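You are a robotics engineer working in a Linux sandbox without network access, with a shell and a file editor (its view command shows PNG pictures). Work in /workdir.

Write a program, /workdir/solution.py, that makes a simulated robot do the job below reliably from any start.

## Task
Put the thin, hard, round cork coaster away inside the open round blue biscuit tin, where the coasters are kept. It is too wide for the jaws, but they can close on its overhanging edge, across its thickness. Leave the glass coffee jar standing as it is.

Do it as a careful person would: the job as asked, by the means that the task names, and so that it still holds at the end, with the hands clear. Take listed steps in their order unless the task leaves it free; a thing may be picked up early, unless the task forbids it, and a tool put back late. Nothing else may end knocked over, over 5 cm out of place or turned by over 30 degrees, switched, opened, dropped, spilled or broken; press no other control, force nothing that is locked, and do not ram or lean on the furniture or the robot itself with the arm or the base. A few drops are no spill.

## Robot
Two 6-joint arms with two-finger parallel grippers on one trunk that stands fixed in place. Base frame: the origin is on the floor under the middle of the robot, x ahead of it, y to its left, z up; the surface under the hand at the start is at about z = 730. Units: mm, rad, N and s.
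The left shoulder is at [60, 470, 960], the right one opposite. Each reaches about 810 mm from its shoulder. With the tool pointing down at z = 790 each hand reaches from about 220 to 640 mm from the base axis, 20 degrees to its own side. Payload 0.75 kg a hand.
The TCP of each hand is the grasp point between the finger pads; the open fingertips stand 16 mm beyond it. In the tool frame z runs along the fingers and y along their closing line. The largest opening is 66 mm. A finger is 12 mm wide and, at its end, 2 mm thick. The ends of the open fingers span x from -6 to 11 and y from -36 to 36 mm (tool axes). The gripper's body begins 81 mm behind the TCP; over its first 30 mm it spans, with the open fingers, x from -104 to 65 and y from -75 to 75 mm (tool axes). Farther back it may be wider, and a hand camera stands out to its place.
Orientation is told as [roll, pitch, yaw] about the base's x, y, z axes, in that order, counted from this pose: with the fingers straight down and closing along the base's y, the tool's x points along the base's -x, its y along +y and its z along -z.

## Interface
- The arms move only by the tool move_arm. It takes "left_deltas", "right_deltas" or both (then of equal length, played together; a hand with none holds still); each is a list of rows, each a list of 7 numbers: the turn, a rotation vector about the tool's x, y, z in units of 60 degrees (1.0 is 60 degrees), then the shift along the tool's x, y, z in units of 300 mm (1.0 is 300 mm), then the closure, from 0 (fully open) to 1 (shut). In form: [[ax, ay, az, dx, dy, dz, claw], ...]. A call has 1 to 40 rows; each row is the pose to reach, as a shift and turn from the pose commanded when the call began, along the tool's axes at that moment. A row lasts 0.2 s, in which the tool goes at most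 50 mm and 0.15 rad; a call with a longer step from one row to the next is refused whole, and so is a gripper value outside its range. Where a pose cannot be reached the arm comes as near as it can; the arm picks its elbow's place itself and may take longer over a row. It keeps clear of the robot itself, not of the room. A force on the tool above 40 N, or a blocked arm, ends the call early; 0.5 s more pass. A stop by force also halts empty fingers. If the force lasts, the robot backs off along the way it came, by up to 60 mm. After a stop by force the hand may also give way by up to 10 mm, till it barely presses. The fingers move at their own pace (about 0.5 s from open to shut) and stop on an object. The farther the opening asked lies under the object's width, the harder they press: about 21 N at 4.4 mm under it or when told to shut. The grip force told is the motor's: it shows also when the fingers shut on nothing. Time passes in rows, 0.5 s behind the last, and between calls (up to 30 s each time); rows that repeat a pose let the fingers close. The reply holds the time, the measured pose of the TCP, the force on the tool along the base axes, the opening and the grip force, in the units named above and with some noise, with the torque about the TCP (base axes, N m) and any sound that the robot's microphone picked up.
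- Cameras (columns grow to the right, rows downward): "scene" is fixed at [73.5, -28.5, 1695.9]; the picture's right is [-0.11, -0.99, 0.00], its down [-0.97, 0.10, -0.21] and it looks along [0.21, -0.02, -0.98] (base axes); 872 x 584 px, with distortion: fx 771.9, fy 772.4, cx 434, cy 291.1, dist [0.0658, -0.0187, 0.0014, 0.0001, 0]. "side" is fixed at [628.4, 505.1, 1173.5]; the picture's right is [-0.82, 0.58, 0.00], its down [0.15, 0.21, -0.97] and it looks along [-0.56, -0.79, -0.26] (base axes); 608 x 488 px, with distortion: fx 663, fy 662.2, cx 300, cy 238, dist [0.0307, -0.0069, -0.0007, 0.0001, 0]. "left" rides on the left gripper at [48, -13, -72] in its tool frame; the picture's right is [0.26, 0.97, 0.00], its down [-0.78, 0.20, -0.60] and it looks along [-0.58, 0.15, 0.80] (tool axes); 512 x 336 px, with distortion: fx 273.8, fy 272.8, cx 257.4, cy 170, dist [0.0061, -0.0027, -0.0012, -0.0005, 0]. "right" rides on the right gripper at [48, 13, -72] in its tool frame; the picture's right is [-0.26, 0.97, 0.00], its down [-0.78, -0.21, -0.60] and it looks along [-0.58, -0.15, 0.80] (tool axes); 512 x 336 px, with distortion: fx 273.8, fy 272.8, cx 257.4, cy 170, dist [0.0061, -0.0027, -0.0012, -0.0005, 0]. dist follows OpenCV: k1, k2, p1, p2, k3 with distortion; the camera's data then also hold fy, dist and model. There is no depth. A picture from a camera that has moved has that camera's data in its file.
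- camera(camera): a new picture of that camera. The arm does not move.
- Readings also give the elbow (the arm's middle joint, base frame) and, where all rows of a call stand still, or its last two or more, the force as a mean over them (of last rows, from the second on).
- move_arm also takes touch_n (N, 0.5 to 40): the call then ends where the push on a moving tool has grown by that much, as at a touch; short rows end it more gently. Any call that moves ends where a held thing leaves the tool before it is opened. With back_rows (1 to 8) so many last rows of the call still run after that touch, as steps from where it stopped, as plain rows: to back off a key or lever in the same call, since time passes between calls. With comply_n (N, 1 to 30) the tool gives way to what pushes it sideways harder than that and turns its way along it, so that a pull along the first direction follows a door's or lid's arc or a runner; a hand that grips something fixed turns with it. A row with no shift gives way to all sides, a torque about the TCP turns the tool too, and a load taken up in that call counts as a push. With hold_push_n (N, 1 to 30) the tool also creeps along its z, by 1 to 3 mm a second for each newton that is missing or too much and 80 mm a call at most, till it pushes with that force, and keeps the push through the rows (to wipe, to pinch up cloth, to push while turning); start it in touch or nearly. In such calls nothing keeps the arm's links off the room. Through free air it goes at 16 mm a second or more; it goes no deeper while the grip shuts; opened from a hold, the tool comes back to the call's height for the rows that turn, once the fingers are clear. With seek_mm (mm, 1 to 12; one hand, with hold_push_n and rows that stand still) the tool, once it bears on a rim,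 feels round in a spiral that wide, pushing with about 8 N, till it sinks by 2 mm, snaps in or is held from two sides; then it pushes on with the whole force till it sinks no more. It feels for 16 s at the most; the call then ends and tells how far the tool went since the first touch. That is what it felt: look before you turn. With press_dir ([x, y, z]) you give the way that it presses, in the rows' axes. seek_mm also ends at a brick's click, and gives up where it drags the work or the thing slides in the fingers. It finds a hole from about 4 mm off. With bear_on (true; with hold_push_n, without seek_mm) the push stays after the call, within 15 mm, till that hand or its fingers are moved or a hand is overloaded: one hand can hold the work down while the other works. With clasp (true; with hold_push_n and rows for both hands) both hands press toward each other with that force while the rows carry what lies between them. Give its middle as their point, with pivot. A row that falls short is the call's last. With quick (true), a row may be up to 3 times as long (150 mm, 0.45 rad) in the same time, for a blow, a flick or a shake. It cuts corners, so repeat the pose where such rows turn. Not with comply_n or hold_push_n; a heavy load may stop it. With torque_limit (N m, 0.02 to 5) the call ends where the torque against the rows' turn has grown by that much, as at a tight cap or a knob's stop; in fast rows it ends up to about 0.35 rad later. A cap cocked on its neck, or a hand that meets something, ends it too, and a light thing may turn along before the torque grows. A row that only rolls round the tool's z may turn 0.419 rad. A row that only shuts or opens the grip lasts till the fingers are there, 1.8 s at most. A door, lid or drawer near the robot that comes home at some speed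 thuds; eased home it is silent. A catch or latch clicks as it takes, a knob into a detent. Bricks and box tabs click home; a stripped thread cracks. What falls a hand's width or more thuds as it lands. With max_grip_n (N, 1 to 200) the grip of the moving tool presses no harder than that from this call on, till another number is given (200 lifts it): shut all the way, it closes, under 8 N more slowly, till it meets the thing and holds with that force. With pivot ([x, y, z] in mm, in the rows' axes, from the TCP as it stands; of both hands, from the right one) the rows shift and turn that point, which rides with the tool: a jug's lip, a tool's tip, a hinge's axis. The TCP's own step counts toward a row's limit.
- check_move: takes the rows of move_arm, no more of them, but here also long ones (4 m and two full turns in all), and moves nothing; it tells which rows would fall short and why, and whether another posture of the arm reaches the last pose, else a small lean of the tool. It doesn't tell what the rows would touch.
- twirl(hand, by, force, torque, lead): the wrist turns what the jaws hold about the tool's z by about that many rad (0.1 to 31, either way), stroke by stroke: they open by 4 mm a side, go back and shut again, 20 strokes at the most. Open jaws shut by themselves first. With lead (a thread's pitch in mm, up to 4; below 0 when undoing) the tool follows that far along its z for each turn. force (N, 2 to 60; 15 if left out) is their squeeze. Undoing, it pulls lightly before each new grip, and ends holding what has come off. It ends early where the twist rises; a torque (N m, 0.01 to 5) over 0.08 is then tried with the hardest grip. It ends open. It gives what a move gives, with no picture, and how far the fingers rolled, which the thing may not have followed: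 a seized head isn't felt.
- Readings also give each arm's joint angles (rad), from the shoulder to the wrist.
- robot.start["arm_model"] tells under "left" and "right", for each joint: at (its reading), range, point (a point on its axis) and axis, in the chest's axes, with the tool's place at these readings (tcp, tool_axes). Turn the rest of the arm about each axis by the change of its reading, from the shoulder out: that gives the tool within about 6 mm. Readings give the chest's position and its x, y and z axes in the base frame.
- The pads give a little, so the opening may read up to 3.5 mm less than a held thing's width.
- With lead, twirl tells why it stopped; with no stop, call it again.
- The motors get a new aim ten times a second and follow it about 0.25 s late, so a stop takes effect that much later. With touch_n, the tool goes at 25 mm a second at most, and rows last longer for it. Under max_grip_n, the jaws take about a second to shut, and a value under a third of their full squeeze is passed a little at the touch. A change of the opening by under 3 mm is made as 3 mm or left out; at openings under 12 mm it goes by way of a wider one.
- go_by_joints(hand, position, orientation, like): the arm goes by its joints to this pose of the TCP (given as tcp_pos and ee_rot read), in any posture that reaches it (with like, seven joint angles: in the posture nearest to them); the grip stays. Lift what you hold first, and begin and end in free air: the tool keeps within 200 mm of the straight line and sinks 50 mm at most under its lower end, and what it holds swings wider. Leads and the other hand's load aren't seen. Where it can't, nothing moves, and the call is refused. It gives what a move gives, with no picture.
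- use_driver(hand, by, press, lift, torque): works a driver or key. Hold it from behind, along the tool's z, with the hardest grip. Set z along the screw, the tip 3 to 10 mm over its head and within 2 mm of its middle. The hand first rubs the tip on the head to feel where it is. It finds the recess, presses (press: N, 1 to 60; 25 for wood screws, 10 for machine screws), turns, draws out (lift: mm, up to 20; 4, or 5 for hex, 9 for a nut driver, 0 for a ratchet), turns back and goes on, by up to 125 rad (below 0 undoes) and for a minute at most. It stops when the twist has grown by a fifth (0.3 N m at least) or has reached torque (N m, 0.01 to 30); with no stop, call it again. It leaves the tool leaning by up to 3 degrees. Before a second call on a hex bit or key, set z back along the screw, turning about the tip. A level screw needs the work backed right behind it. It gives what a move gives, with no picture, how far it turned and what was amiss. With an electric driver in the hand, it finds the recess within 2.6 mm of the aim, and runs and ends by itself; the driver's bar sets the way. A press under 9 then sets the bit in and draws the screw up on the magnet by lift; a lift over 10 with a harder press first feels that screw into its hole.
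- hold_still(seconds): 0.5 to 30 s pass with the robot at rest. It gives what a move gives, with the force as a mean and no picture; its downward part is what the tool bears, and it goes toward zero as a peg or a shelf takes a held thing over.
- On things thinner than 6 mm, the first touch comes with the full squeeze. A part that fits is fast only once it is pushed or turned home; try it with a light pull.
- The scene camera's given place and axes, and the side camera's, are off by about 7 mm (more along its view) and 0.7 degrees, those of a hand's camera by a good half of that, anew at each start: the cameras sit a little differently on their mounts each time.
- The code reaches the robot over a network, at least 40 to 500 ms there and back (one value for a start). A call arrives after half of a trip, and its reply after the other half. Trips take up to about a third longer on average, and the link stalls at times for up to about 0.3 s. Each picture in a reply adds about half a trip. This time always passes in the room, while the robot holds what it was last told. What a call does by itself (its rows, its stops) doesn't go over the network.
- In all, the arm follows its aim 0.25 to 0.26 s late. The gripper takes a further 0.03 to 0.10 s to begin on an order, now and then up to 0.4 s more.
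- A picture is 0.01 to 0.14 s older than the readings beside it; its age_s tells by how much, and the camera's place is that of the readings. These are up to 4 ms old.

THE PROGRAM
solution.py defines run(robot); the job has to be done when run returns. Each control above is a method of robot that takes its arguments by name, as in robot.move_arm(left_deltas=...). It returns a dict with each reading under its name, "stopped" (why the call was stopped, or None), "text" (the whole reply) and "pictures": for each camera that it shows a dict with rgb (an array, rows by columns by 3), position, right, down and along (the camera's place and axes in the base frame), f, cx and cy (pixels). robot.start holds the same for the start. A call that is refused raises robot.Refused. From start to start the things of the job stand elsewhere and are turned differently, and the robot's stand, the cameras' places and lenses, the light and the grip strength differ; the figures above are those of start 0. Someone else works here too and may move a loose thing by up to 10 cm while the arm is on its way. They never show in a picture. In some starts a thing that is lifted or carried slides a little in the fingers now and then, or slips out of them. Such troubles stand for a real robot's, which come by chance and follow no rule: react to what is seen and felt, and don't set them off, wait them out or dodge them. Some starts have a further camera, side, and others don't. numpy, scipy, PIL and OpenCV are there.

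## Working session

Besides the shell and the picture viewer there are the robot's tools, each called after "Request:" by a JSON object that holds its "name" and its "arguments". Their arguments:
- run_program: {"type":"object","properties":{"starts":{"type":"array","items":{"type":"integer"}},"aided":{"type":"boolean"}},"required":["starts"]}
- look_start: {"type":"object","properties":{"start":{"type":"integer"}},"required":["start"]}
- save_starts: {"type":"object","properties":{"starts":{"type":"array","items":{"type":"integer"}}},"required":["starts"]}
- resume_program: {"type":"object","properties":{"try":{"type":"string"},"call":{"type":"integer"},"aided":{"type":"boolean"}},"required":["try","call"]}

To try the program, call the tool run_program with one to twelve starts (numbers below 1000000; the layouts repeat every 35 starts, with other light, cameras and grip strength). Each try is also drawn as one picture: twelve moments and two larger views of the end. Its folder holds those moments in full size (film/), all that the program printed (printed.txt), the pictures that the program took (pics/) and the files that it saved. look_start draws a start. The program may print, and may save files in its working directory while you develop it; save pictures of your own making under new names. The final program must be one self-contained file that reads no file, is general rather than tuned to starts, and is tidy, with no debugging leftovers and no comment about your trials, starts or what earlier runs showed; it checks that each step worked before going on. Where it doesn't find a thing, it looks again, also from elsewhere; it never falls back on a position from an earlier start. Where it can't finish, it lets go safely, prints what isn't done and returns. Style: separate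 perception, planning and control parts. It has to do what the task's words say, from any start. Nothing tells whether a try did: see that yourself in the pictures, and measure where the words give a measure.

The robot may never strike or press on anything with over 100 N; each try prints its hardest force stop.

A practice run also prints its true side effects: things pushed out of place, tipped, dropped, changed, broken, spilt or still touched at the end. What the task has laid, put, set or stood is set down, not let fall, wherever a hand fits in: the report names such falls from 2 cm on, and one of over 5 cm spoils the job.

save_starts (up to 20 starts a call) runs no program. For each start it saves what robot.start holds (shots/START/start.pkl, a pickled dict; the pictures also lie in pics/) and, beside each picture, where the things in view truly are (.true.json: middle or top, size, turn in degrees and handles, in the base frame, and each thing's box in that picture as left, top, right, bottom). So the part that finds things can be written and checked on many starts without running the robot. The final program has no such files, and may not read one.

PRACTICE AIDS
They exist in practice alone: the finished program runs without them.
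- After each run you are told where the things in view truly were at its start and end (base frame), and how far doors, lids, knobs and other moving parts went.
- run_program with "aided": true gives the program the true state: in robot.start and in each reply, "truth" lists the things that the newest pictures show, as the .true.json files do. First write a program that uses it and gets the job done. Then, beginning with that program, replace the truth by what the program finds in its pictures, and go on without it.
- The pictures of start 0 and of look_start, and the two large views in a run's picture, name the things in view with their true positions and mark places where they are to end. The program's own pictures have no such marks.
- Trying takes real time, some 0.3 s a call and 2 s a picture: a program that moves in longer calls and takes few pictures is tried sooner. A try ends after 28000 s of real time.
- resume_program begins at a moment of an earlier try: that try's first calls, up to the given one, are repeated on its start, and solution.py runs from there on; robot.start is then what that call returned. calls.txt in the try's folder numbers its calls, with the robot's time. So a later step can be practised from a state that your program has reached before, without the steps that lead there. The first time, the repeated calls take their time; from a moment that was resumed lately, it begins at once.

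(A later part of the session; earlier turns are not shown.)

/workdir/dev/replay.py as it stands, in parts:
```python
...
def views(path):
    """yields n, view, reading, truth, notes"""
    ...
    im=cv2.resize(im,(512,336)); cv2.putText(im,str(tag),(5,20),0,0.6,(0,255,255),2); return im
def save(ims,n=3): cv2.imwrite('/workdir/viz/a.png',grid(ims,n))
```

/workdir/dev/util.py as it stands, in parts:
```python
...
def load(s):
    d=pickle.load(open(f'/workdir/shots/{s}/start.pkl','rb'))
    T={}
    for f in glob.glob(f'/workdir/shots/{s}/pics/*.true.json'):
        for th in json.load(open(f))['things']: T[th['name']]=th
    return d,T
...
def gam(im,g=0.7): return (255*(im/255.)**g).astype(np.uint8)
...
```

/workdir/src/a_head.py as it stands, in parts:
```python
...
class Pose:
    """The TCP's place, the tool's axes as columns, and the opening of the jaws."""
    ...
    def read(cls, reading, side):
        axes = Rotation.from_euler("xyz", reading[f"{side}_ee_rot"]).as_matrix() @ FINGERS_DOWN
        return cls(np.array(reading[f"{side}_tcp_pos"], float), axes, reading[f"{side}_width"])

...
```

Request:
{"name": "run_program", "arguments": {"starts": [19,20,21,22,23,24,25,26], "aided": true}}

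```text
start 19: the program ran to its end; ended at 55 s after 42 calls; force stops 0; side effects: none; picture: runs/017_start19/film.png
truly, at the start (base frame, mm): coaster middle [350.0, 34.0, 899.0], turned -90.0 degrees; biscuit tin middle [273.0, -168.0, 772.0], turned 62.0 degrees; lid middle [350.0, 34.0, 883.0], turned -90.0 degrees; coffee jar middle [350.0, 34.0, 811.0], turned -90.0 degrees; kettle switch middle [676.0, -342.0, 929.0], turned to -0.0 degrees (shut 0.0, open 14.0); cup middle [564.0, -63.0, 767.0], turned -86.0 degrees; silver sachet middle [537.0, 198.0, 733.0]; saucer middle [563.0, -46.0, 741.0], turned -90.0 degrees; kettle lid middle [690.0, -251.0, 924.0], turned to -0.0 degrees (shut 0.0, open 82.0); car leaflet middle [559.0, -702.0, 729.0], its own corners [[696.0, -583.0, 729.0], [401.0, -612.0, 729.0], [422.0, -821.0, 729.0], [717.0, -792.0, 730.0]], 100% lying open; electric kettle middle [685.0, -286.0, 831.0], turned -98.0 degrees
truly, at the end (base frame, mm): coaster middle [292.0, -142.0, 737.0], turned -102.0 degrees; biscuit tin middle [273.0, -168.0, 772.0], turned 62.0 degrees; car leaflet middle [559.0, -702.0, 729.0], its own corners [[696.0, -583.0, 729.0], [401.0, -612.0, 729.0], [422.0, -821.0, 729.0], [717.0, -792.0, 730.0]], 100% lying open; kettle switch middle [676.0, -342.0, 929.0], turned to -0.0 degrees (shut 0.0, open 14.0); lid middle [350.0, 34.0, 883.0], turned -90.0 degrees
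truly, parts that move: kettle switch turns from 0 (shut) to 14 (open) degrees: -0 at the start, -0 to -0 on the way, -0 at the end; kettle lid turns from 0 (shut) to 82 (open) degrees: -0 at the start, -0 to -0 on the way, -0 at the end
The coaster is in the tin.

start 20: the program ran to its end; ended at 71 s after 43 calls; force stops 0; side effects: none; picture: runs/017_start20/film.png
truly, at the start (base frame, mm): coaster middle [350.0, 22.0, 899.0], turned -90.0 degrees; biscuit tin middle [337.0, -237.0, 772.0], turned 143.0 degrees; lid middle [350.0, 22.0, 883.0], turned -90.0 degrees; coffee jar middle [350.0, 22.0, 811.0], turned -90.0 degrees; cup middle [564.0, -75.0, 767.0], turned -86.0 degrees; saucer middle [563.0, -58.0, 741.0], turned -90.0 degrees; kettle switch middle [676.0, -354.0, 929.0], turned to -0.0 degrees (shut 0.0, open 14.0); kettle lid middle [690.0, -264.0, 924.0], turned to -0.0 degrees (shut 0.0, open 82.0); silver sachet middle [537.0, 248.0, 733.0]
truly, at the end (base frame, mm): coaster middle [364.0, -215.0, 737.0], turned -112.0 degrees; biscuit tin middle [337.0, -237.0, 772.0], turned 143.0 degrees; car leaflet middle [559.0, -652.0, 729.0], its own corners [[696.0, -533.0, 729.0], [401.0, -562.0, 729.0], [422.0, -771.0, 729.0], [717.0, -742.0, 730.0]], 100% lying open; kettle switch middle [676.0, -354.0, 929.0], turned to -0.0 degrees (shut 0.0, open 14.0); silver sachet middle [537.0, 248.0, 733.0]; lid middle [350.0, 22.0, 883.0], turned -90.0 degrees
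truly, parts that move: kettle switch turns from 0 (shut) to 14 (open) degrees: -0 at the start, -0 to -0 on the way, -0 at the end; kettle lid turns from 0 (shut) to 82 (open) degrees: -0 at the start, -0 to -0 on the way, -0 at the end
The coaster is in the tin.

start 21: the program ran to its end; ended at 51 s after 43 calls; force stops 0; side effects: none; picture: runs/017_start21/film.png
truly, at the start (base frame, mm): coaster middle [400.0, 38.0, 899.0], turned -90.0 degrees; biscuit tin middle [345.0, -243.0, 772.0], turned -78.0 degrees; lid middle [400.0, 38.0, 883.0], turned -90.0 degrees; coffee jar middle [400.0, 38.0, 811.0], turned -90.0 degrees; cup middle [614.0, -59.0, 767.0], turned -86.0 degrees; kettle switch middle [726.0, -338.0, 929.0], turned to -0.0 degrees (shut 0.0, open 14.0); silver sachet middle [587.0, 198.0, 733.0]; saucer middle [613.0, -42.0, 741.0], turned -90.0 degrees; kettle lid middle [740.0, -247.0, 924.0], turned to -0.0 degrees (shut 0.0, open 82.0)
truly, at the end (base frame, mm): coaster middle [367.0, -218.0, 737.0], turned -114.0 degrees; biscuit tin middle [345.0, -243.0, 772.0], turned -78.0 degrees; lid middle [400.0, 38.0, 883.0], turned -90.0 degrees; car leaflet middle [609.0, -702.0, 729.0], its own corners [[746.0, -583.0, 729.0], [451.0, -612.0, 729.0], [472.0, -821.0, 729.0], [767.0, -792.0, 730.0]], 100% lying open
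truly, parts that move: kettle switch turns from 0 (shut) to 14 (open) degrees: -0 at the start, -0 to -0 on the way, -0 at the end; kettle lid turns from 0 (shut) to 82 (open) degrees: -0 at the start, -0 to -0 on the way, -0 at the end
The coaster is in the tin.

start 22: the program ran to its end; ended at 69 s after 43 calls; force stops 0; side effects: none; picture: runs/017_start22/film.png
truly, at the start (base frame, mm): coaster middle [316.0, 80.0, 899.0], turned -90.0 degrees; biscuit tin middle [377.0, -240.0, 772.0], turned 38.0 degrees; lid middle [316.0, 80.0, 883.0], turned -90.0 degrees; coffee jar middle [316.0, 80.0, 811.0], turned -90.0 degrees; cup middle [530.0, -17.0, 767.0], turned -86.0 degrees; kettle lid middle [656.0, -206.0, 924.0], turned to -0.0 degrees (shut 0.0, open 82.0); kettle switch middle [642.0, -296.0, 929.0], turned to -0.0 degrees (shut 0.0, open 14.0); saucer middle [529.0, 0.0, 741.0], turned -90.0 degrees; silver sachet middle [537.0, 148.0, 733.0]
truly, at the end (base frame, mm): coaster middle [403.0, -228.0, 737.0], turned -119.0 degrees; biscuit tin middle [377.0, -240.0, 772.0], turned 38.0 degrees; lid middle [316.0, 80.0, 883.0], turned -90.0 degrees; kettle switch middle [642.0, -296.0, 929.0], turned to -0.0 degrees (shut 0.0, open 14.0); coffee jar middle [316.0, 80.0, 811.0], turned -90.0 degrees; car leaflet middle [559.0, -752.0, 729.0], its own corners [[696.0, -633.0, 729.0], [401.0, -662.0, 729.0], [421.0, -871.0, 729.0], [717.0, -842.0, 730.0]], 100% lying open
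truly, parts that move: kettle lid turns from 0 (shut) to 82 (open) degrees: -0 at the start, -0 to -0 on the way, -0 at the end; kettle switch turns from 0 (shut) to 14 (open) degrees: -0 at the start, -0 to -0 on the way, -0 at the end
The coaster is in the tin.

start 23: the program ran to its end; ended at 57 s after 42 calls; force stops 0; side effects: none; picture: runs/017_start23/film.png
truly, at the start (base frame, mm): coaster middle [400.0, -45.0, 899.0], turned -90.0 degrees; biscuit tin middle [345.0, -380.0, 772.0], turned 88.0 degrees; lid middle [400.0, -45.0, 883.0], turned -90.0 degrees
truly, at the end (base frame, mm): coaster middle [374.0, -371.0, 737.0], turned -127.0 degrees; biscuit tin middle [345.0, -380.0, 772.0], turned 88.0 degrees; kettle switch middle [726.0, -421.0, 929.0], turned to -0.0 degrees (shut 0.0, open 14.0)
truly, parts that move: kettle switch turns from 0 (shut) to 14 (open) degrees: -0 at the start, -0 to -0 on the way, -0 at the end; kettle lid turns from 0 (shut) to 82 (open) degrees: -0 at the start, -0 to -0 on the way, -0 at the end
The coaster is in the tin.

start 24: the program ran to its end; ended at 63 s after 43 calls; force stops 0; side effects: none; picture: runs/017_start24/film.png
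truly, at the start (base frame, mm): coaster middle [400.0, -24.0, 899.0], turned -90.0 degrees; biscuit tin middle [339.0, -246.0, 772.0], turned -12.0 degrees; lid middle [400.0, -24.0, 883.0], turned -90.0 degrees; coffee jar middle [400.0, -24.0, 811.0], turned -90.0 degrees; silver sachet middle [587.0, 148.0, 733.0]; cup middle [614.0, -121.0, 767.0], turned -86.0 degrees; saucer middle [613.0, -104.0, 741.0], turned -90.0 degrees; kettle switch middle [726.0, -400.0, 929.0], turned to -0.0 degrees (shut 0.0, open 14.0); kettle lid middle [740.0, -310.0, 924.0], turned to -0.0 degrees (shut 0.0, open 82.0)
truly, at the end (base frame, mm): coaster middle [356.0, -225.0, 737.0], turned -114.0 degrees; biscuit tin middle [339.0, -246.0, 772.0], turned -12.0 degrees; kettle switch middle [726.0, -400.0, 929.0], turned to -0.0 degrees (shut 0.0, open 14.0)
truly, parts that move: kettle switch turns from 0 (shut) to 14 (open) degrees: -0 at the start, -0 to -0 on the way, -0 at the end; kettle lid turns from 0 (shut) to 82 (open) degrees: -0 at the start, -0 to -0 on the way, -0 at the end
The coaster is in the tin.

start 25: the program ran to its end; ended at 49 s after 42 calls; force stops 0; side effects: none; picture: runs/017_start25/film.png
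truly, at the start (base frame, mm): coaster middle [350.0, -55.0, 899.0], turned -90.0 degrees; biscuit tin middle [428.0, -399.0, 772.0], turned 150.0 degrees; lid middle [350.0, -55.0, 883.0], turned -90.0 degrees; coffee jar middle [350.0, -55.0, 811.0], turned -90.0 degrees; kettle switch middle [676.0, -431.0, 929.0], turned to -0.0 degrees (shut 0.0, open 14.0); kettle lid middle [690.0, -340.0, 924.0], turned to -0.0 degrees (shut 0.0, open 82.0)
truly, at the end (base frame, mm): coaster middle [443.0, -399.0, 737.0], turned -145.0 degrees; biscuit tin middle [428.0, -399.0, 772.0], turned 150.0 degrees; kettle switch middle [676.0, -431.0, 929.0], turned to -0.0 degrees (shut 0.0, open 14.0); kettle lid middle [690.0, -340.0, 924.0], turned to -0.0 degrees (shut 0.0, open 82.0); car leaflet middle [559.0, -752.0, 729.0], its own corners [[696.0, -633.0, 729.0], [401.0, -662.0, 729.0], [422.0, -871.0, 729.0], [717.0, -842.0, 730.0]], 100% lying open
truly, parts that move: kettle switch turns from 0 (shut) to 14 (open) degrees: -0 at the start, -0 to -0 on the way, -0 at the end; kettle lid turns from 0 (shut) to 82 (open) degrees: -0 at the start, -0 to -0 on the way, -0 at the end
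The coaster is in the tin.

start 26: the program ran to its end; ended at 62 s after 42 calls; force stops 0; side effects: none; picture: runs/017_start26/film.png
truly, at the start (base frame, mm): coaster middle [350.0, 78.0, 899.0], turned -90.0 degrees; biscuit tin middle [428.0, -314.0, 772.0], turned 127.0 degrees; lid middle [350.0, 78.0, 883.0], turned -90.0 degrees; coffee jar middle [350.0, 78.0, 811.0], turned -90.0 degrees; kettle switch middle [676.0, -298.0, 929.0], turned to -0.0 degrees (shut 0.0, open 14.0); kettle lid middle [690.0, -208.0, 924.0], turned to -0.0 degrees (shut 0.0, open 82.0); cup middle [564.0, -19.0, 767.0], turned -86.0 degrees; saucer middle [563.0, -2.0, 741.0], turned -90.0 degrees
truly, at the end (base frame, mm): coaster middle [460.0, -303.0, 737.0], turned -136.0 degrees; biscuit tin middle [428.0, -314.0, 772.0], turned 127.0 degrees; lid middle [350.0, 78.0, 883.0], turned -90.0 degrees; car leaflet middle [559.0, -652.0, 729.0], its own corners [[696.0, -533.0, 729.0], [401.0, -562.0, 729.0], [422.0, -771.0, 729.0], [717.0, -742.0, 730.0]], 100% lying open; coffee jar middle [350.0, 78.0, 811.0], turned -90.0 degrees; silver sachet middle [537.0, 248.0, 733.0]; kettle switch middle [676.0, -298.0, 929.0], turned to -0.0 degrees (shut 0.0, open 14.0)
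truly, parts that move: kettle switch turns from 0 (shut) to 14 (open) degrees: -0 at the start, -0 to -0 on the way, -0 at the end; kettle lid turns from 0 (shut) to 82 (open) degrees: -0 at the start, -0 to -0 on the way, -0 at the end
The coaster is in the tin.
```

```bash
cd /workdir && cat > dev/inhand.py <<'EOF'
import sys,pickle,numpy as np
from scipy.spatial.transform import Rotation as R
np.set_printoptions(precision=0, suppress=True, linewidth=220)
D=np.diag([-1.,1,-1])
for path in sys.argv[1:]:
    L=pickle.load(open(path+'/log.pkl','rb')); last=None; out=[]; ev=[]; n=-1; tins=[]; ok=[]
    for e in L:
        if e[0]=='call':
            n+=1; r=e[3]
            if r.get('stopped'): ev.append(f"{n}:{r['stopped'][:60]}")
            if 'out of reach' in r.get('text',''): ev.append(f"{n}:reach")
            if 'right_tcp_pos' in r: last=r
            T={t['name']:t for t in r.get('truth') or []}
            if 'biscuit tin' in T: tins.append(T['biscuit tin']['centre'])
            if 'coaster' in T and e[1]=='camera' and 2<last['right_width']<8:
                A=R.from_euler('xyz',last['right_ee_rot']).as_matrix()@D
                out.append(A.T@(np.array(T['coaster']['centre'])-last['right_tcp_pos']))
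        elif e[0]=='note' and isinstance(e[2],dict): ok.append((e[2]['support'],e[1]))
        elif e[0]=='note' and e[2] is None: ev.append(f"{n}:None {e[1]}")
    out=np.array(out); tins=np.array(tins)
    print(path[5:], 'calls',n, 'first',out[0] if len(out) else '', 'last',out[-1] if len(out) else '', 'tinmove %.0f'%np.ptp(tins,axis=0).max(),
          'min sup c %.2f t %.2f'%(min([s for s,k in ok if k=='coaster'],default=0),min([s for s,k in ok if k=='tin'],default=0)), ev)
EOF
python dev/inhand.py runs/016_* runs/017_*
```

```text
016_start1 calls 42 first [15. 10. 48.] last [14.  9. 47.] tinmove 0 min sup c 0.94 t 0.80 []
016_start16 calls 42 first [11.  0. 48.] last [ 7.  1. 49.] tinmove 0 min sup c 0.95 t 0.92 []
016_start17 calls 43 first [ 6. -2. 52.] last [-0. -1. 52.] tinmove 0 min sup c 0.96 t 0.77 []
016_start5 calls 43 first [ 4.  1. 52.] last [ 6.  1. 51.] tinmove 0 min sup c 0.93 t 0.99 []
017_start19 calls 42 first [12.  4. 56.] last [10.  1. 57.] tinmove 0 min sup c 0.94 t 0.72 []
017_start20 calls 43 first [ 5. -1. 50.] last [ 4. -1. 51.] tinmove 0 min sup c 0.96 t 0.86 []
017_start21 calls 43 first [ 3. -1. 61.] last [ 5. -4. 60.] tinmove 0 min sup c 0.91 t 0.89 []
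017_start22 calls 43 first [11.  4. 47.] last [ 7.  2. 49.] tinmove 0 min sup c 0.97 t 0.87 []
017_start23 calls 42 first [10.  3. 48.] last [ 5.  2. 48.] tinmove 0 min sup c 0.97 t 0.92 []
017_start24 calls 43 first [ 2. -4. 62.] last [ 1. -7. 61.] tinmove 0 min sup c 0.94 t 0.84 []
017_start25 calls 42 first [ 4. -1. 59.] last [  1. -10.  61.] tinmove 0 min sup c 0.95 t 0.79 []
017_start26 calls 42 first [ 9.  1. 50.] last [ 2. -1. 51.] tinmove 0 min sup c 0.97 t 0.88 []
```

Request:
{"name": "run_program", "arguments": {"starts": [27,28,29,30,31,32,33,69], "aided": true}}

```text
start 27: the program ran to its end; ended at 65 s after 43 calls; force stops 0; side effects: none; picture: runs/018_start27/film.png
truly, at the start (base frame, mm): coaster middle [350.0, -67.0, 899.0], turned -90.0 degrees; biscuit tin middle [306.0, -371.0, 772.0], turned -144.0 degrees; lid middle [350.0, -67.0, 883.0], turned -90.0 degrees; coffee jar middle [350.0, -67.0, 811.0], turned -90.0 degrees; cup middle [564.0, -164.0, 767.0], turned -86.0 degrees; silver sachet middle [537.0, 148.0, 733.0]; saucer middle [563.0, -147.0, 741.0], turned -90.0 degrees; kettle switch middle [676.0, -443.0, 929.0], turned to -0.0 degrees (shut 0.0, open 14.0)
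truly, at the end (base frame, mm): coaster middle [331.0, -355.0, 737.0], turned -131.0 degrees; biscuit tin middle [306.0, -371.0, 772.0], turned -144.0 degrees; kettle switch middle [676.0, -443.0, 929.0], turned to -0.0 degrees (shut 0.0, open 14.0); kettle lid middle [690.0, -352.0, 924.0], turned to -0.0 degrees (shut 0.0, open 82.0); car leaflet middle [559.0, -752.0, 729.0], its own corners [[696.0, -633.0, 729.0], [401.0, -662.0, 729.0], [422.0, -871.0, 729.0], [717.0, -842.0, 730.0]], 100% lying open
truly, parts that move: kettle switch turns from 0 (shut) to 14 (open) degrees: -0 at the start, -0 to -0 on the way, -0 at the end; kettle lid turns from 0 (shut) to 82 (open) degrees: -0 at the start, -0 to -0 on the way, -0 at the end
The coaster is in the tin.

start 28: the program ran to its end; ended at 63 s after 43 calls; force stops 0; side effects: none; picture: runs/018_start28/film.png
truly, at the start (base frame, mm): coaster middle [243.0, 130.0, 899.0], turned -90.0 degrees; biscuit tin middle [333.0, -147.0, 772.0], turned -92.0 degrees; lid middle [243.0, 130.0, 883.0], turned -90.0 degrees; coffee jar middle [243.0, 130.0, 811.0], turned -90.0 degrees; kettle switch middle [569.0, -246.0, 929.0], turned to -0.0 degrees (shut 0.0, open 14.0); kettle lid middle [583.0, -155.0, 924.0], turned to -0.0 degrees (shut 0.0, open 82.0); cup middle [457.0, 33.0, 767.0], turned -86.0 degrees; saucer middle [456.0, 50.0, 741.0], turned -90.0 degrees; electric kettle middle [578.0, -190.0, 831.0], turned -99.0 degrees; silver sachet middle [537.0, 198.0, 733.0]
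truly, at the end (base frame, mm): coaster middle [354.0, -122.0, 737.0], turned -117.0 degrees; biscuit tin middle [333.0, -147.0, 772.0], turned -93.0 degrees; lid middle [243.0, 130.0, 883.0], turned -90.0 degrees; coffee jar middle [243.0, 130.0, 811.0], turned -90.0 degrees; kettle switch middle [569.0, -246.0, 929.0], turned to -0.0 degrees (shut 0.0, open 14.0); car leaflet middle [559.0, -702.0, 729.0], its own corners [[696.0, -583.0, 729.0], [401.0, -612.0, 729.0], [422.0, -821.0, 729.0], [717.0, -792.0, 730.0]], 100% lying open
truly, parts that move: kettle switch turns from 0 (shut) to 14 (open) degrees: -0 at the start, -0 to -0 on the way, -0 at the end; kettle lid turns from 0 (shut) to 82 (open) degrees: -0 at the start, -0 to -0 on the way, -0 at the end
The coaster is in the tin.

start 29: the program ran to its end; ended at 51 s after 43 calls; force stops 0; side effects: none; picture: runs/018_start29/film.png
truly, at the start (base frame, mm): coaster middle [350.0, 14.0, 899.0], turned -90.0 degrees; biscuit tin middle [339.0, -317.0, 772.0], turned -109.0 degrees; lid middle [350.0, 14.0, 883.0], turned -90.0 degrees; coffee jar middle [350.0, 14.0, 811.0], turned -90.0 degrees; cup middle [564.0, -83.0, 767.0], turned -86.0 degrees; saucer middle [563.0, -66.0, 741.0], turned -90.0 degrees; silver sachet middle [537.0, 198.0, 733.0]; kettle switch middle [676.0, -362.0, 929.0], turned to -0.0 degrees (shut 0.0, open 14.0); kettle lid middle [690.0, -271.0, 924.0], turned to -0.0 degrees (shut 0.0, open 82.0)
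truly, at the end (base frame, mm): coaster middle [368.0, -301.0, 737.0], turned -128.0 degrees; biscuit tin middle [339.0, -317.0, 772.0], turned -109.0 degrees; kettle switch middle [676.0, -362.0, 929.0], turned to -0.0 degrees (shut 0.0, open 14.0); car leaflet middle [559.0, -702.0, 729.0], its own corners [[696.0, -583.0, 729.0], [401.0, -612.0, 729.0], [422.0, -821.0, 729.0], [717.0, -792.0, 730.0]], 100% lying open; lid middle [350.0, 14.0, 883.0], turned -90.0 degrees
truly, parts that move: kettle switch turns from 0 (shut) to 14 (open) degrees: -0 at the start, -0 to -0 on the way, -0 at the end; kettle lid turns from 0 (shut) to 82 (open) degrees: -0 at the start, -0 to -0 on the way, -0 at the end
The coaster is in the tin.

start 30: the program ran to its end; ended at 55 s after 43 calls; force stops 0; side effects: none; picture: runs/018_start30/film.png
truly, at the start (base frame, mm): coaster middle [278.0, 80.0, 899.0], turned -90.0 degrees; biscuit tin middle [311.0, -255.0, 772.0], turned 61.0 degrees; lid middle [278.0, 80.0, 883.0], turned -90.0 degrees; coffee jar middle [278.0, 80.0, 811.0], turned -90.0 degrees; kettle switch middle [604.0, -296.0, 929.0], turned to -0.0 degrees (shut 0.0, open 14.0); cup middle [492.0, -17.0, 767.0], turned -86.0 degrees; saucer middle [491.0, 0.0, 741.0], turned -90.0 degrees; kettle lid middle [618.0, -205.0, 924.0], turned to -0.0 degrees (shut 0.0, open 82.0); silver sachet middle [537.0, 148.0, 733.0]; electric kettle middle [613.0, -240.0, 831.0], turned -99.0 degrees; matt spoon middle [725.0, -2.0, 805.0], turned -35.0 degrees; wooden cutlery holder middle [716.0, 10.0, 776.0], turned -91.0 degrees; matt spoon middle [728.0, 5.0, 802.0], turned -41.0 degrees; matt fork middle [733.0, -4.0, 806.0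], turned -51.0 degrees
truly, at the end (base frame, mm): coaster middle [335.0, -237.0, 737.0], turned -118.0 degrees; biscuit tin middle [311.0, -255.0, 772.0], turned 61.0 degrees; lid middle [278.0, 80.0, 883.0], turned -90.0 degrees; kettle switch middle [604.0, -296.0, 929.0], turned to -0.0 degrees (shut 0.0, open 14.0); coffee jar middle [278.0, 80.0, 811.0], turned -90.0 degrees; car leaflet middle [559.0, -752.0, 729.0], its own corners [[696.0, -633.0, 729.0], [401.0, -662.0, 729.0], [422.0, -871.0, 729.0], [717.0, -842.0, 730.0]], 100% lying open
truly, parts that move: kettle switch turns from 0 (shut) to 14 (open) degrees: -0 at the start, -0 to -0 on the way, -0 at the end; kettle lid turns from 0 (shut) to 82 (open) degrees: -0 at the start, -0 to -0 on the way, -0 at the end
The coaster is in the tin.

start 31: the program ran to its end; ended at 51 s after 43 calls; force stops 0; side effects: none; picture: runs/018_start31/film.png
truly, at the start (base frame, mm): coaster middle [350.0, 80.0, 899.0], turned -90.0 degrees; biscuit tin middle [282.0, -241.0, 772.0], turned 63.0 degrees; lid middle [350.0, 80.0, 883.0], turned -90.0 degrees; coffee jar middle [350.0, 80.0, 811.0], turned -90.0 degrees; kettle switch middle [676.0, -296.0, 929.0], turned to -0.0 degrees (shut 0.0, open 14.0); cup middle [564.0, -17.0, 767.0], turned -86.0 degrees; kettle lid middle [690.0, -205.0, 924.0], turned to -0.0 degrees (shut 0.0, open 82.0); saucer middle [563.0, 0.0, 741.0], turned -90.0 degrees; silver sachet middle [537.0, 248.0, 733.0]; electric kettle middle [685.0, -240.0, 831.0], turned -98.0 degrees
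truly, at the end (base frame, mm): coaster middle [303.0, -220.0, 737.0], turned -109.0 degrees; biscuit tin middle [282.0, -241.0, 772.0], turned 63.0 degrees; lid middle [350.0, 80.0, 883.0], turned -90.0 degrees; car leaflet middle [559.0, -652.0, 729.0], its own corners [[696.0, -533.0, 729.0], [401.0, -562.0, 729.0], [422.0, -771.0, 729.0], [717.0, -742.0, 730.0]], 100% lying open; coffee jar middle [350.0, 80.0, 811.0], turned -90.0 degrees; silver sachet middle [537.0, 248.0, 733.0]
truly, parts that move: kettle switch turns from 0 (shut) to 14 (open) degrees: -0 at the start, -0 to -0 on the way, -0 at the end; kettle lid turns from 0 (shut) to 82 (open) degrees: -0 at the start, -0 to -0 on the way, -0 at the end
The coaster is in the tin.

start 32: the program ran to its end; ended at 51 s after 42 calls; force stops 0; side effects: none; picture: runs/018_start32/film.png
truly, at the start (base frame, mm): coaster middle [350.0, 40.0, 899.0], turned -90.0 degrees; biscuit tin middle [429.0, -359.0, 772.0], turned 105.0 degrees; lid middle [350.0, 40.0, 883.0], turned -90.0 degrees; coffee jar middle [350.0, 40.0, 811.0], turned -90.0 degrees; kettle switch middle [676.0, -336.0, 929.0], turned to -0.0 degrees (shut 0.0, open 14.0); cup middle [564.0, -57.0, 767.0], turned -86.0 degrees; saucer middle [563.0, -40.0, 741.0], turned -90.0 degrees; kettle lid middle [690.0, -246.0, 924.0], turned to -0.0 degrees (shut 0.0, open 82.0); silver sachet middle [537.0, 198.0, 733.0]
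truly, at the end (base frame, mm): coaster middle [456.0, -354.0, 737.0], turned -135.0 degrees; biscuit tin middle [429.0, -359.0, 772.0], turned 105.0 degrees; car leaflet middle [559.0, -702.0, 729.0], its own corners [[696.0, -583.0, 729.0], [401.0, -612.0, 729.0], [422.0, -821.0, 729.0], [717.0, -792.0, 730.0]], 100% lying open; lid middle [350.0, 40.0, 883.0], turned -90.0 degrees; kettle switch middle [676.0, -336.0, 929.0], turned to -0.0 degrees (shut 0.0, open 14.0)
truly, parts that move: kettle switch turns from 0 (shut) to 14 (open) degrees: -0 at the start, -0 to -0 on the way, -0 at the end; kettle lid turns from 0 (shut) to 82 (open) degrees: -0 at the start, -0 to -0 on the way, -0 at the end
The coaster is in the tin.

start 33: the program ran to its end; ended at 55 s after 43 calls; force stops 0; side effects: none; picture: runs/018_start33/film.png
truly, at the start (base frame, mm): coaster middle [257.0, 180.0, 899.0], turned -90.0 degrees; biscuit tin middle [294.0, -145.0, 772.0], turned -48.0 degrees; lid middle [257.0, 180.0, 883.0], turned -90.0 degrees; coffee jar middle [257.0, 180.0, 811.0], turned -90.0 degrees; kettle switch middle [583.0, -196.0, 929.0], turned to -0.0 degrees (shut 0.0, open 14.0); cup middle [471.0, 83.0, 767.0], turned -86.0 degrees; kettle lid middle [597.0, -105.0, 924.0], turned to -0.0 degrees (shut 0.0, open 82.0); saucer middle [470.0, 100.0, 741.0], turned -90.0 degrees; electric kettle middle [592.0, -140.0, 831.0], turned -99.0 degrees; silver sachet middle [587.0, 248.0, 733.0]; matt spoon middle [704.0, 98.0, 805.0], turned -35.0 degrees; wooden cutlery holder middle [695.0, 110.0, 776.0], turned -91.0 degrees; matt spoon middle [707.0, 105.0, 802.0], turned -41.0 degrees; matt fork middle [712.0, 96.0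, 806.0], turned -51.0 degrees
truly, at the end (base frame, mm): coaster middle [308.0, -115.0, 737.0], turned -112.0 degrees; biscuit tin middle [294.0, -145.0, 772.0], turned -48.0 degrees; lid middle [257.0, 180.0, 883.0], turned -90.0 degrees; coffee jar middle [257.0, 180.0, 811.0], turned -90.0 degrees; car leaflet middle [609.0, -652.0, 729.0], its own corners [[746.0, -533.0, 729.0], [451.0, -562.0, 729.0], [472.0, -771.0, 729.0], [767.0, -742.0, 730.0]], 100% lying open
truly, parts that move: kettle switch turns from 0 (shut) to 14 (open) degrees: -0 at the start, -0 to -0 on the way, -0 at the end; kettle lid turns from 0 (shut) to 82 (open) degrees: -0 at the start, -0 to -0 on the way, -0 at the end
The coaster is in the tin.

start 69: the program ran to its end; ended at 61 s after 43 calls; force stops 0; side effects: coffee jar was pushed out of place; picture: runs/018_start69/film.png
truly, at the start (base frame, mm): coaster middle [201.0, 134.0, 910.0], turned -93.0 degrees; biscuit tin middle [301.0, -197.0, 772.0], turned 166.0 degrees; lid middle [205.0, 129.0, 894.0], turned -90.0 degrees; coffee jar middle [208.0, 130.0, 822.0], turned -90.0 degrees; cup middle [414.0, 33.0, 767.0], turned -86.0 degrees; kettle switch middle [526.0, -246.0, 929.0], turned to -0.0 degrees (shut 0.0, open 14.0); kettle lid middle [540.0, -155.0, 924.0], turned to -0.0 degrees (shut 0.0, open 82.0); saucer middle [413.0, 50.0, 741.0], turned -90.0 degrees; silver sachet middle [537.0, 198.0, 733.0]; electric kettle middle [535.0, -190.0, 831.0], turned -99.0 degrees; matt spoon middle [648.0, 48.0, 805.0], turned -35.0 degrees; matt spoon middle [651.0, 55.0, 802.0], turned -41.0 degrees; matt fork middle [656.0, 46.0, 806.0], turned -51.0 degrees; wooden cutlery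 holder middle [639.0, 60.0, 776.0], turned -91.0 degrees
truly, at the end (base frame, mm): coaster middle [324.0, -169.0, 737.0], turned -122.0 degrees; biscuit tin middle [301.0, -197.0, 772.0], turned 166.0 degrees; lid middle [223.0, 130.0, 883.0], turned -90.0 degrees; kettle switch middle [526.0, -246.0, 929.0], turned to -0.0 degrees (shut 0.0, open 14.0); coffee jar middle [223.0, 130.0, 811.0], turned -90.0 degrees; car leaflet middle [559.0, -702.0, 729.0], its own corners [[696.0, -583.0, 729.0], [401.0, -612.0, 729.0], [422.0, -821.0, 729.0], [717.0, -792.0, 730.0]], 100% lying open
truly, parts that move: kettle switch turns from 0 (shut) to 14 (open) degrees: -0 at the start, -0 to -0 on the way, -0 at the end; kettle lid turns from 0 (shut) to 82 (open) degrees: -0 at the start, -0 to -0 on the way, -0 at the end
The coaster is in the tin.
```

```bash
cd /workdir && python dev/inhand.py runs/018_*; python dev/rep.py runs/018_start69 | cut -c1-150; cat runs/012_start34/printed.txt | head
```

```text
018_start27 calls 43 first [ 3. -1. 51.] last [ 4. -1. 50.] tinmove 0 min sup c 0.97 t 0.91 []
018_start28 calls 43 first [ 3. -5. 48.] last [ 3. -4. 48.] tinmove 0 min sup c 0.95 t 0.77 []
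018_start29 calls 43 first [10.  4. 51.] last [ 6.  1. 51.] tinmove 0 min sup c 0.93 t 0.85 []
018_start30 calls 43 first [ 4. -2. 52.] last [ 2. -2. 52.] tinmove 0 min sup c 0.94 t 0.95 []
018_start31 calls 43 first [ 5.  2. 52.] last [ 6.  2. 52.] tinmove 0 min sup c 0.82 t 0.88 []
018_start32 calls 42 first [ 3.  3. 56.] last [ 8. -2. 62.] tinmove 0 min sup c 0.88 t 0.92 []
018_start33 calls 43 first [-0.  2. 52.] last [ 5.  0. 52.] tinmove 0 min sup c 0.94 t 0.87 []
018_start69 calls 43 first [ 3.  0. 50.] last [ 4. -0. 50.] tinmove 0 min sup c 0.84 t 0.81 []
== runs/018_start69
  4 t  7.7 tcp[ 332. -560. 1056.] w66.0 survey   [-2.  2.  1.]  [-3.  1.  0.]
 12 t 17.7 tcp[167.  16. 981.] w66.0 coaster  dX[ 1.3  3.9 -3.3] E[ 0.5 -1.7 -0.2] s0.94 v1.00
 14 t 20.6 tcp[170.  22. 934.] w48.1 coaster  dX[-0.7  3.2 -3.1] E[ 0.4 -1.6 -0.1] s0.97 v1.00
 16 t 22.8 tcp[173.  43. 910.] w48.1 coaster  dX[ 0.1  3.3 -3.4] E[ 0.3 -1.7 -0.3] s0.95 v1.00
 16 t 22.8 tcp[173.  43. 910.] w48.1 early    0.9
 18 t 25.1 tcp[199.  66. 911.] w48.1 coaster  dX[ 0.1  2.4 -3.3] E[ 0.3 -1.8 -0.8] s0.84 v0.79
 18 t 25.1 tcp[199.  66. 911.] w48.1 miss     [-0.5 -1.5 -1.4]  coaster[213.0, 133.0, 899.0] tilt0
 18 t 25.1 tcp[199.  66. 911.] w48.1 early    0.9
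 20 t 26.9 tcp[205.  85. 908.] w48.1 coaster  dX[-0.6  2.2 -3.4] E[ 0.5 -1.8 -0.7] s0.97 v0.81
 20 t 26.9 tcp[205.  85. 908.] w48.1 miss     [-0.4  1.   0.8]  coaster[213.0, 133.0, 899.0] tilt0
 20 t 26.9 tcp[205.  85. 908.] w48.1 early    0.5
 27 t 37.0 tcp[ 260. -153. 1021.] w4.7 tin      dX[-0.1  7.6 -3.3] E[ 1.9 -0.   1.1] s0.95 v0.53 tin[ 301. -197.]
 29 t 39.5 tcp[ 307. -188. 1001.] w4.7 tin      dX[ 0.6  8.6 -3.5] E[ 2.  -0.3  1.3] s0.95 v0.41 tin[ 301. -197.]
 31 t 41.9 tcp[ 316. -180.  939.] w4.7 tin      dX[ 0.1  9.4 -3.6] E[ 2.7 -0.2  1.6] s0.81 v0.33 tin[ 301. -197.]
 33 t 44.0 tcp[ 325. -166.  885.] w4.7 tin      dX[ 1.1  5.1 -3.6] E[ 1.9 -0.4  1.1] s0.88 v0.15 tin[ 301. -197.]
 35 t 46.0 tcp[ 333. -161.  844.] w4.7 tin      dX[ 1.5  4.2 -3.7] E[ 1.5 -0.7  0.5] s1.00 v0.11 tin[ 301. -197.]
 37 t 47.6 tcp[ 340. -155.  835.] w4.7 tin      dX[ 2.   3.1 -4.1] E[ 0.9 -1.1  0.6] s1.00 v0.12 tin[ 301. -197.]
 40 t 55.5 tcp[ 269. -151. 1014.] w65.8 tin      dX[ 3.4  6.7 -2.7] E[ 1.7 -1.1  0.4] s0.96 v0.78 tin[ 301. -197.]
 40 t 55.5 tcp[ 269. -151. 1014.] w65.8 inside   True
```

View /workdir/runs/018_start69/film.png

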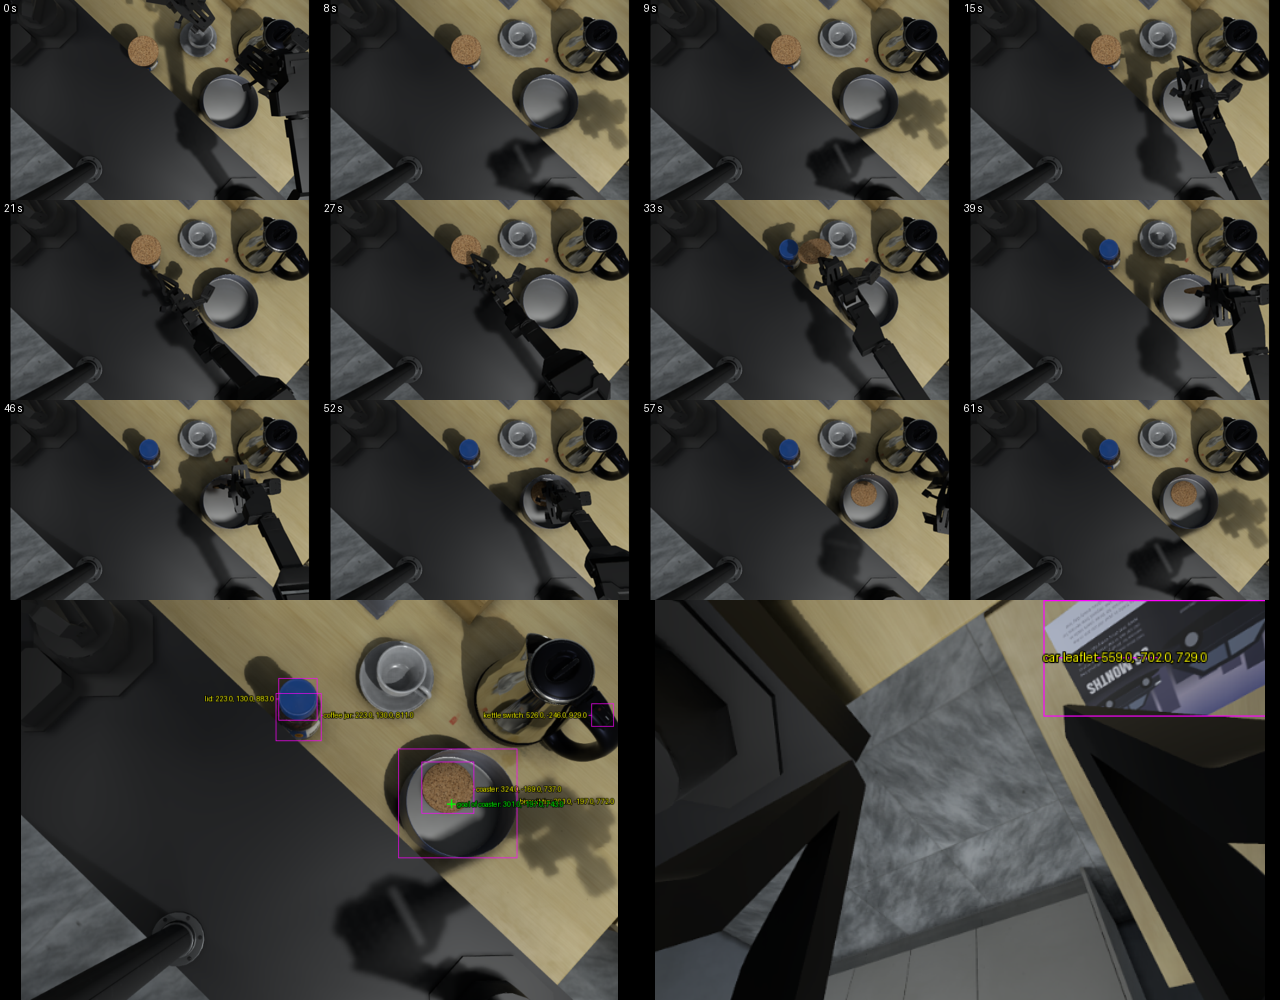

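```bash
cd /workdir && cat > dev/crop.py <<'EOF'
import sys; sys.path.insert(0,'/workdir/dev')
from replay import *
np.set_printoptions(precision=0, suppress=True, linewidth=220)
rows=[]
for p in sys.argv[1:]:
    V=views('runs/'+p); ks=[k for k in V if V[k]['cam']=='right' and 2<V[k]['reading']['right_width']<8]
    ims=[]; out=[]
    for k in ks[:6]:
        im=gam(V[k]['view'].picture['rgb'][:,:,::-1].copy()); h,w=im.shape[:2]
        im=cv2.resize(im[0:240,190:340],None,fx=1.6,fy=1.6,interpolation=cv2.INTER_CUBIC); cv2.putText(im,f'{p[4:]} {k}',(5,20),0,0.6,(0,255,255),2); ims.append(im)
        t=Pose.read(V[k]['reading'],'right'); out.append(t.axes.T@(V[k]['truth']['coaster']['centre']-t.position))
    print(p,*out)
    rows.append(np.hstack(ims))
cv2.imwrite('/workdir/viz/a.png',np.vstack(rows))
EOF
python dev/crop.py 018_start32 017_start24 017_start25
```

```text
018_start32 [ 3.  3. 56.] [ 2.  0. 57.] [ 5.  1. 58.] [ 5.  1. 63.] [ 7.  1. 62.] [ 8. -2. 62.]
017_start24 [ 2. -4. 62.] [ 1. -4. 63.] [ 1. -3. 63.] [ 0. -4. 62.] [ 0. -3. 62.] [ 1. -7. 61.]
017_start25 [ 4. -1. 59.] [ 3. -1. 59.] [ 3. -1. 63.] [ 2. -2. 63.] [ 1. -2. 63.] [  1. -10.  61.]
```

View /workdir/viz/a.png

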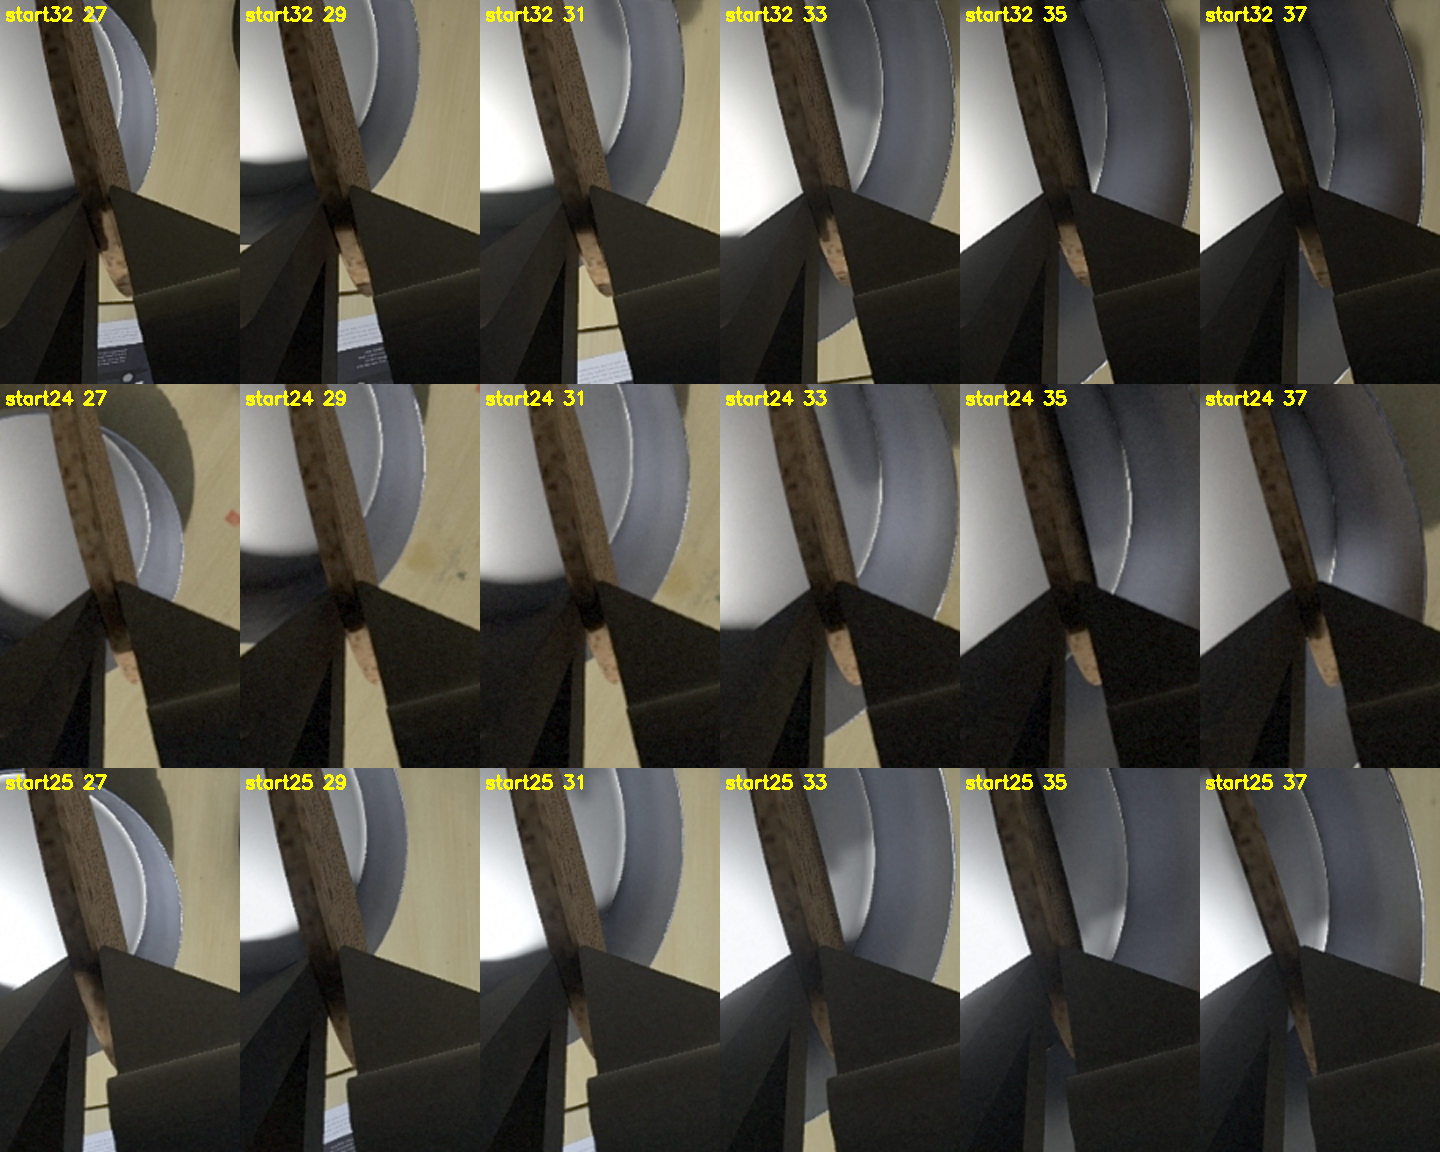

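```bash
cd /workdir && cat > dev/slide.py <<'EOF'
import sys,pickle,numpy as np
from scipy.spatial.transform import Rotation as R
D=np.diag([-1.,1,-1])
for path in sys.argv[1:]:
    L=pickle.load(open(path+'/log.pkl','rb')); last=None; out=[]; pre=None; n=-1; held=False
    for e in L:
        if e[0]=='call':
            n+=1; r=e[3]
            if 'right_tcp_pos' in r: last=r
            T={t['name']:t for t in r.get('truth') or []}
            if 'coaster' in T:
                A=R.from_euler('xyz',last['right_ee_rot']).as_matrix()@D
                g=A.T@(np.array(T['coaster']['centre'])-last['right_tcp_pos'])
                if 2<last['right_width']<8 and 'right_tcp_pos' in r: out.append(f"{g[2]:.0f}")
                if not out: pre=g
    print(path[5:].ljust(14), 'pre %.0f |'%pre[2], ' '.join(out))
EOF
python dev/slide.py runs/011_* runs/013_start{2,4,8,9,10,11,13,15} runs/016_* runs/017_* runs/018_*
```

```text
011_start0     pre 49 | 49 50 50 49 53 53 53 53 52 52 52
011_start12    pre 49 | 48 50 50 50 52 53 51 51 51 51 51
011_start14    pre 54 | 54 54 54 54 54 53 54 54 54 55 55
011_start18    pre 47 | 48 47 48 48 48 47 49 49 49 49 50
011_start34    pre 48 | 48 48 48 47 52 52 52 54 55 54 54
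011_start6     pre 49 | 49 51 49 49 48 49 48 49 49 49 49
013_start2     pre 51 | 51 52 51 51 56 56 56 56 57 56 57
013_start4     pre 50 | 51 51 50 50 51 51 51 51 51 51 51
013_start8     pre 52 | 53 53 52 53 62 62 61 61 61 62 61
013_start9     pre 47 | 47 48 49 48 50 51 50 50 50 50 50
013_start10    pre 48 | 48 49 48 48 50 49 50 50 49 49 49
013_start11    pre 50 | 51 53 52 52 54 54 53 53 53 54 54
013_start13    pre 53 | 54 54 53 53 52 52 52 52 52 52 52
013_start15    pre 55 | 54 54 54 54 53 53 54 54 55 54 54
016_start1     pre 46 | 45 46 45 47 48 48 48 48 47 47
016_start16    pre 45 | 45 44 45 45 48 48 49 49 49 49 49
016_start17    pre 51 | 51 51 51 51 51 51 52 52 52 52 52
016_start5     pre 52 | 52 53 53 53 52 52 51 51 51 51 51
017_start19    pre 49 | 50 49 48 56 56 56 56 56 57 57
017_start20    pre 51 | 51 50 50 50 50 50 50 51 50 50 51
017_start21    pre 51 | 52 52 52 56 61 61 60 60 60 60 60
017_start22    pre 45 | 44 45 45 46 47 47 48 49 48 48 49
017_start23    pre 43 | 44 43 44 45 47 48 47 47 48 48 48
017_start24    pre 51 | 51 51 58 62 62 62 63 63 62 62 61
017_start25    pre 51 | 51 55 60 60 60 59 59 63 63 63 61
017_start26    pre 44 | 45 45 46 47 49 50 51 51 51 50 51
018_start27    pre 50 | 51 51 51 50 50 50 51 50 50 51 50
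018_start28    pre 49 | 49 47 48 47 48 48 48 48 49 48 48
018_start29    pre 46 | 47 47 48 50 51 51 51 50 51 51 51
018_start30    pre 53 | 53 52 53 52 52 52 52 52 53 53 52
018_start31    pre 52 | 51 52 52 52 52 52 52 52 52 52 52
018_start32    pre 51 | 52 58 56 57 56 56 57 58 63 62 62
018_start33    pre 51 | 51 52 52 52 52 52 53 53 52 52 52
018_start69    pre 50 | 49 49 48 50 50 50 50 51 50 50 50
```

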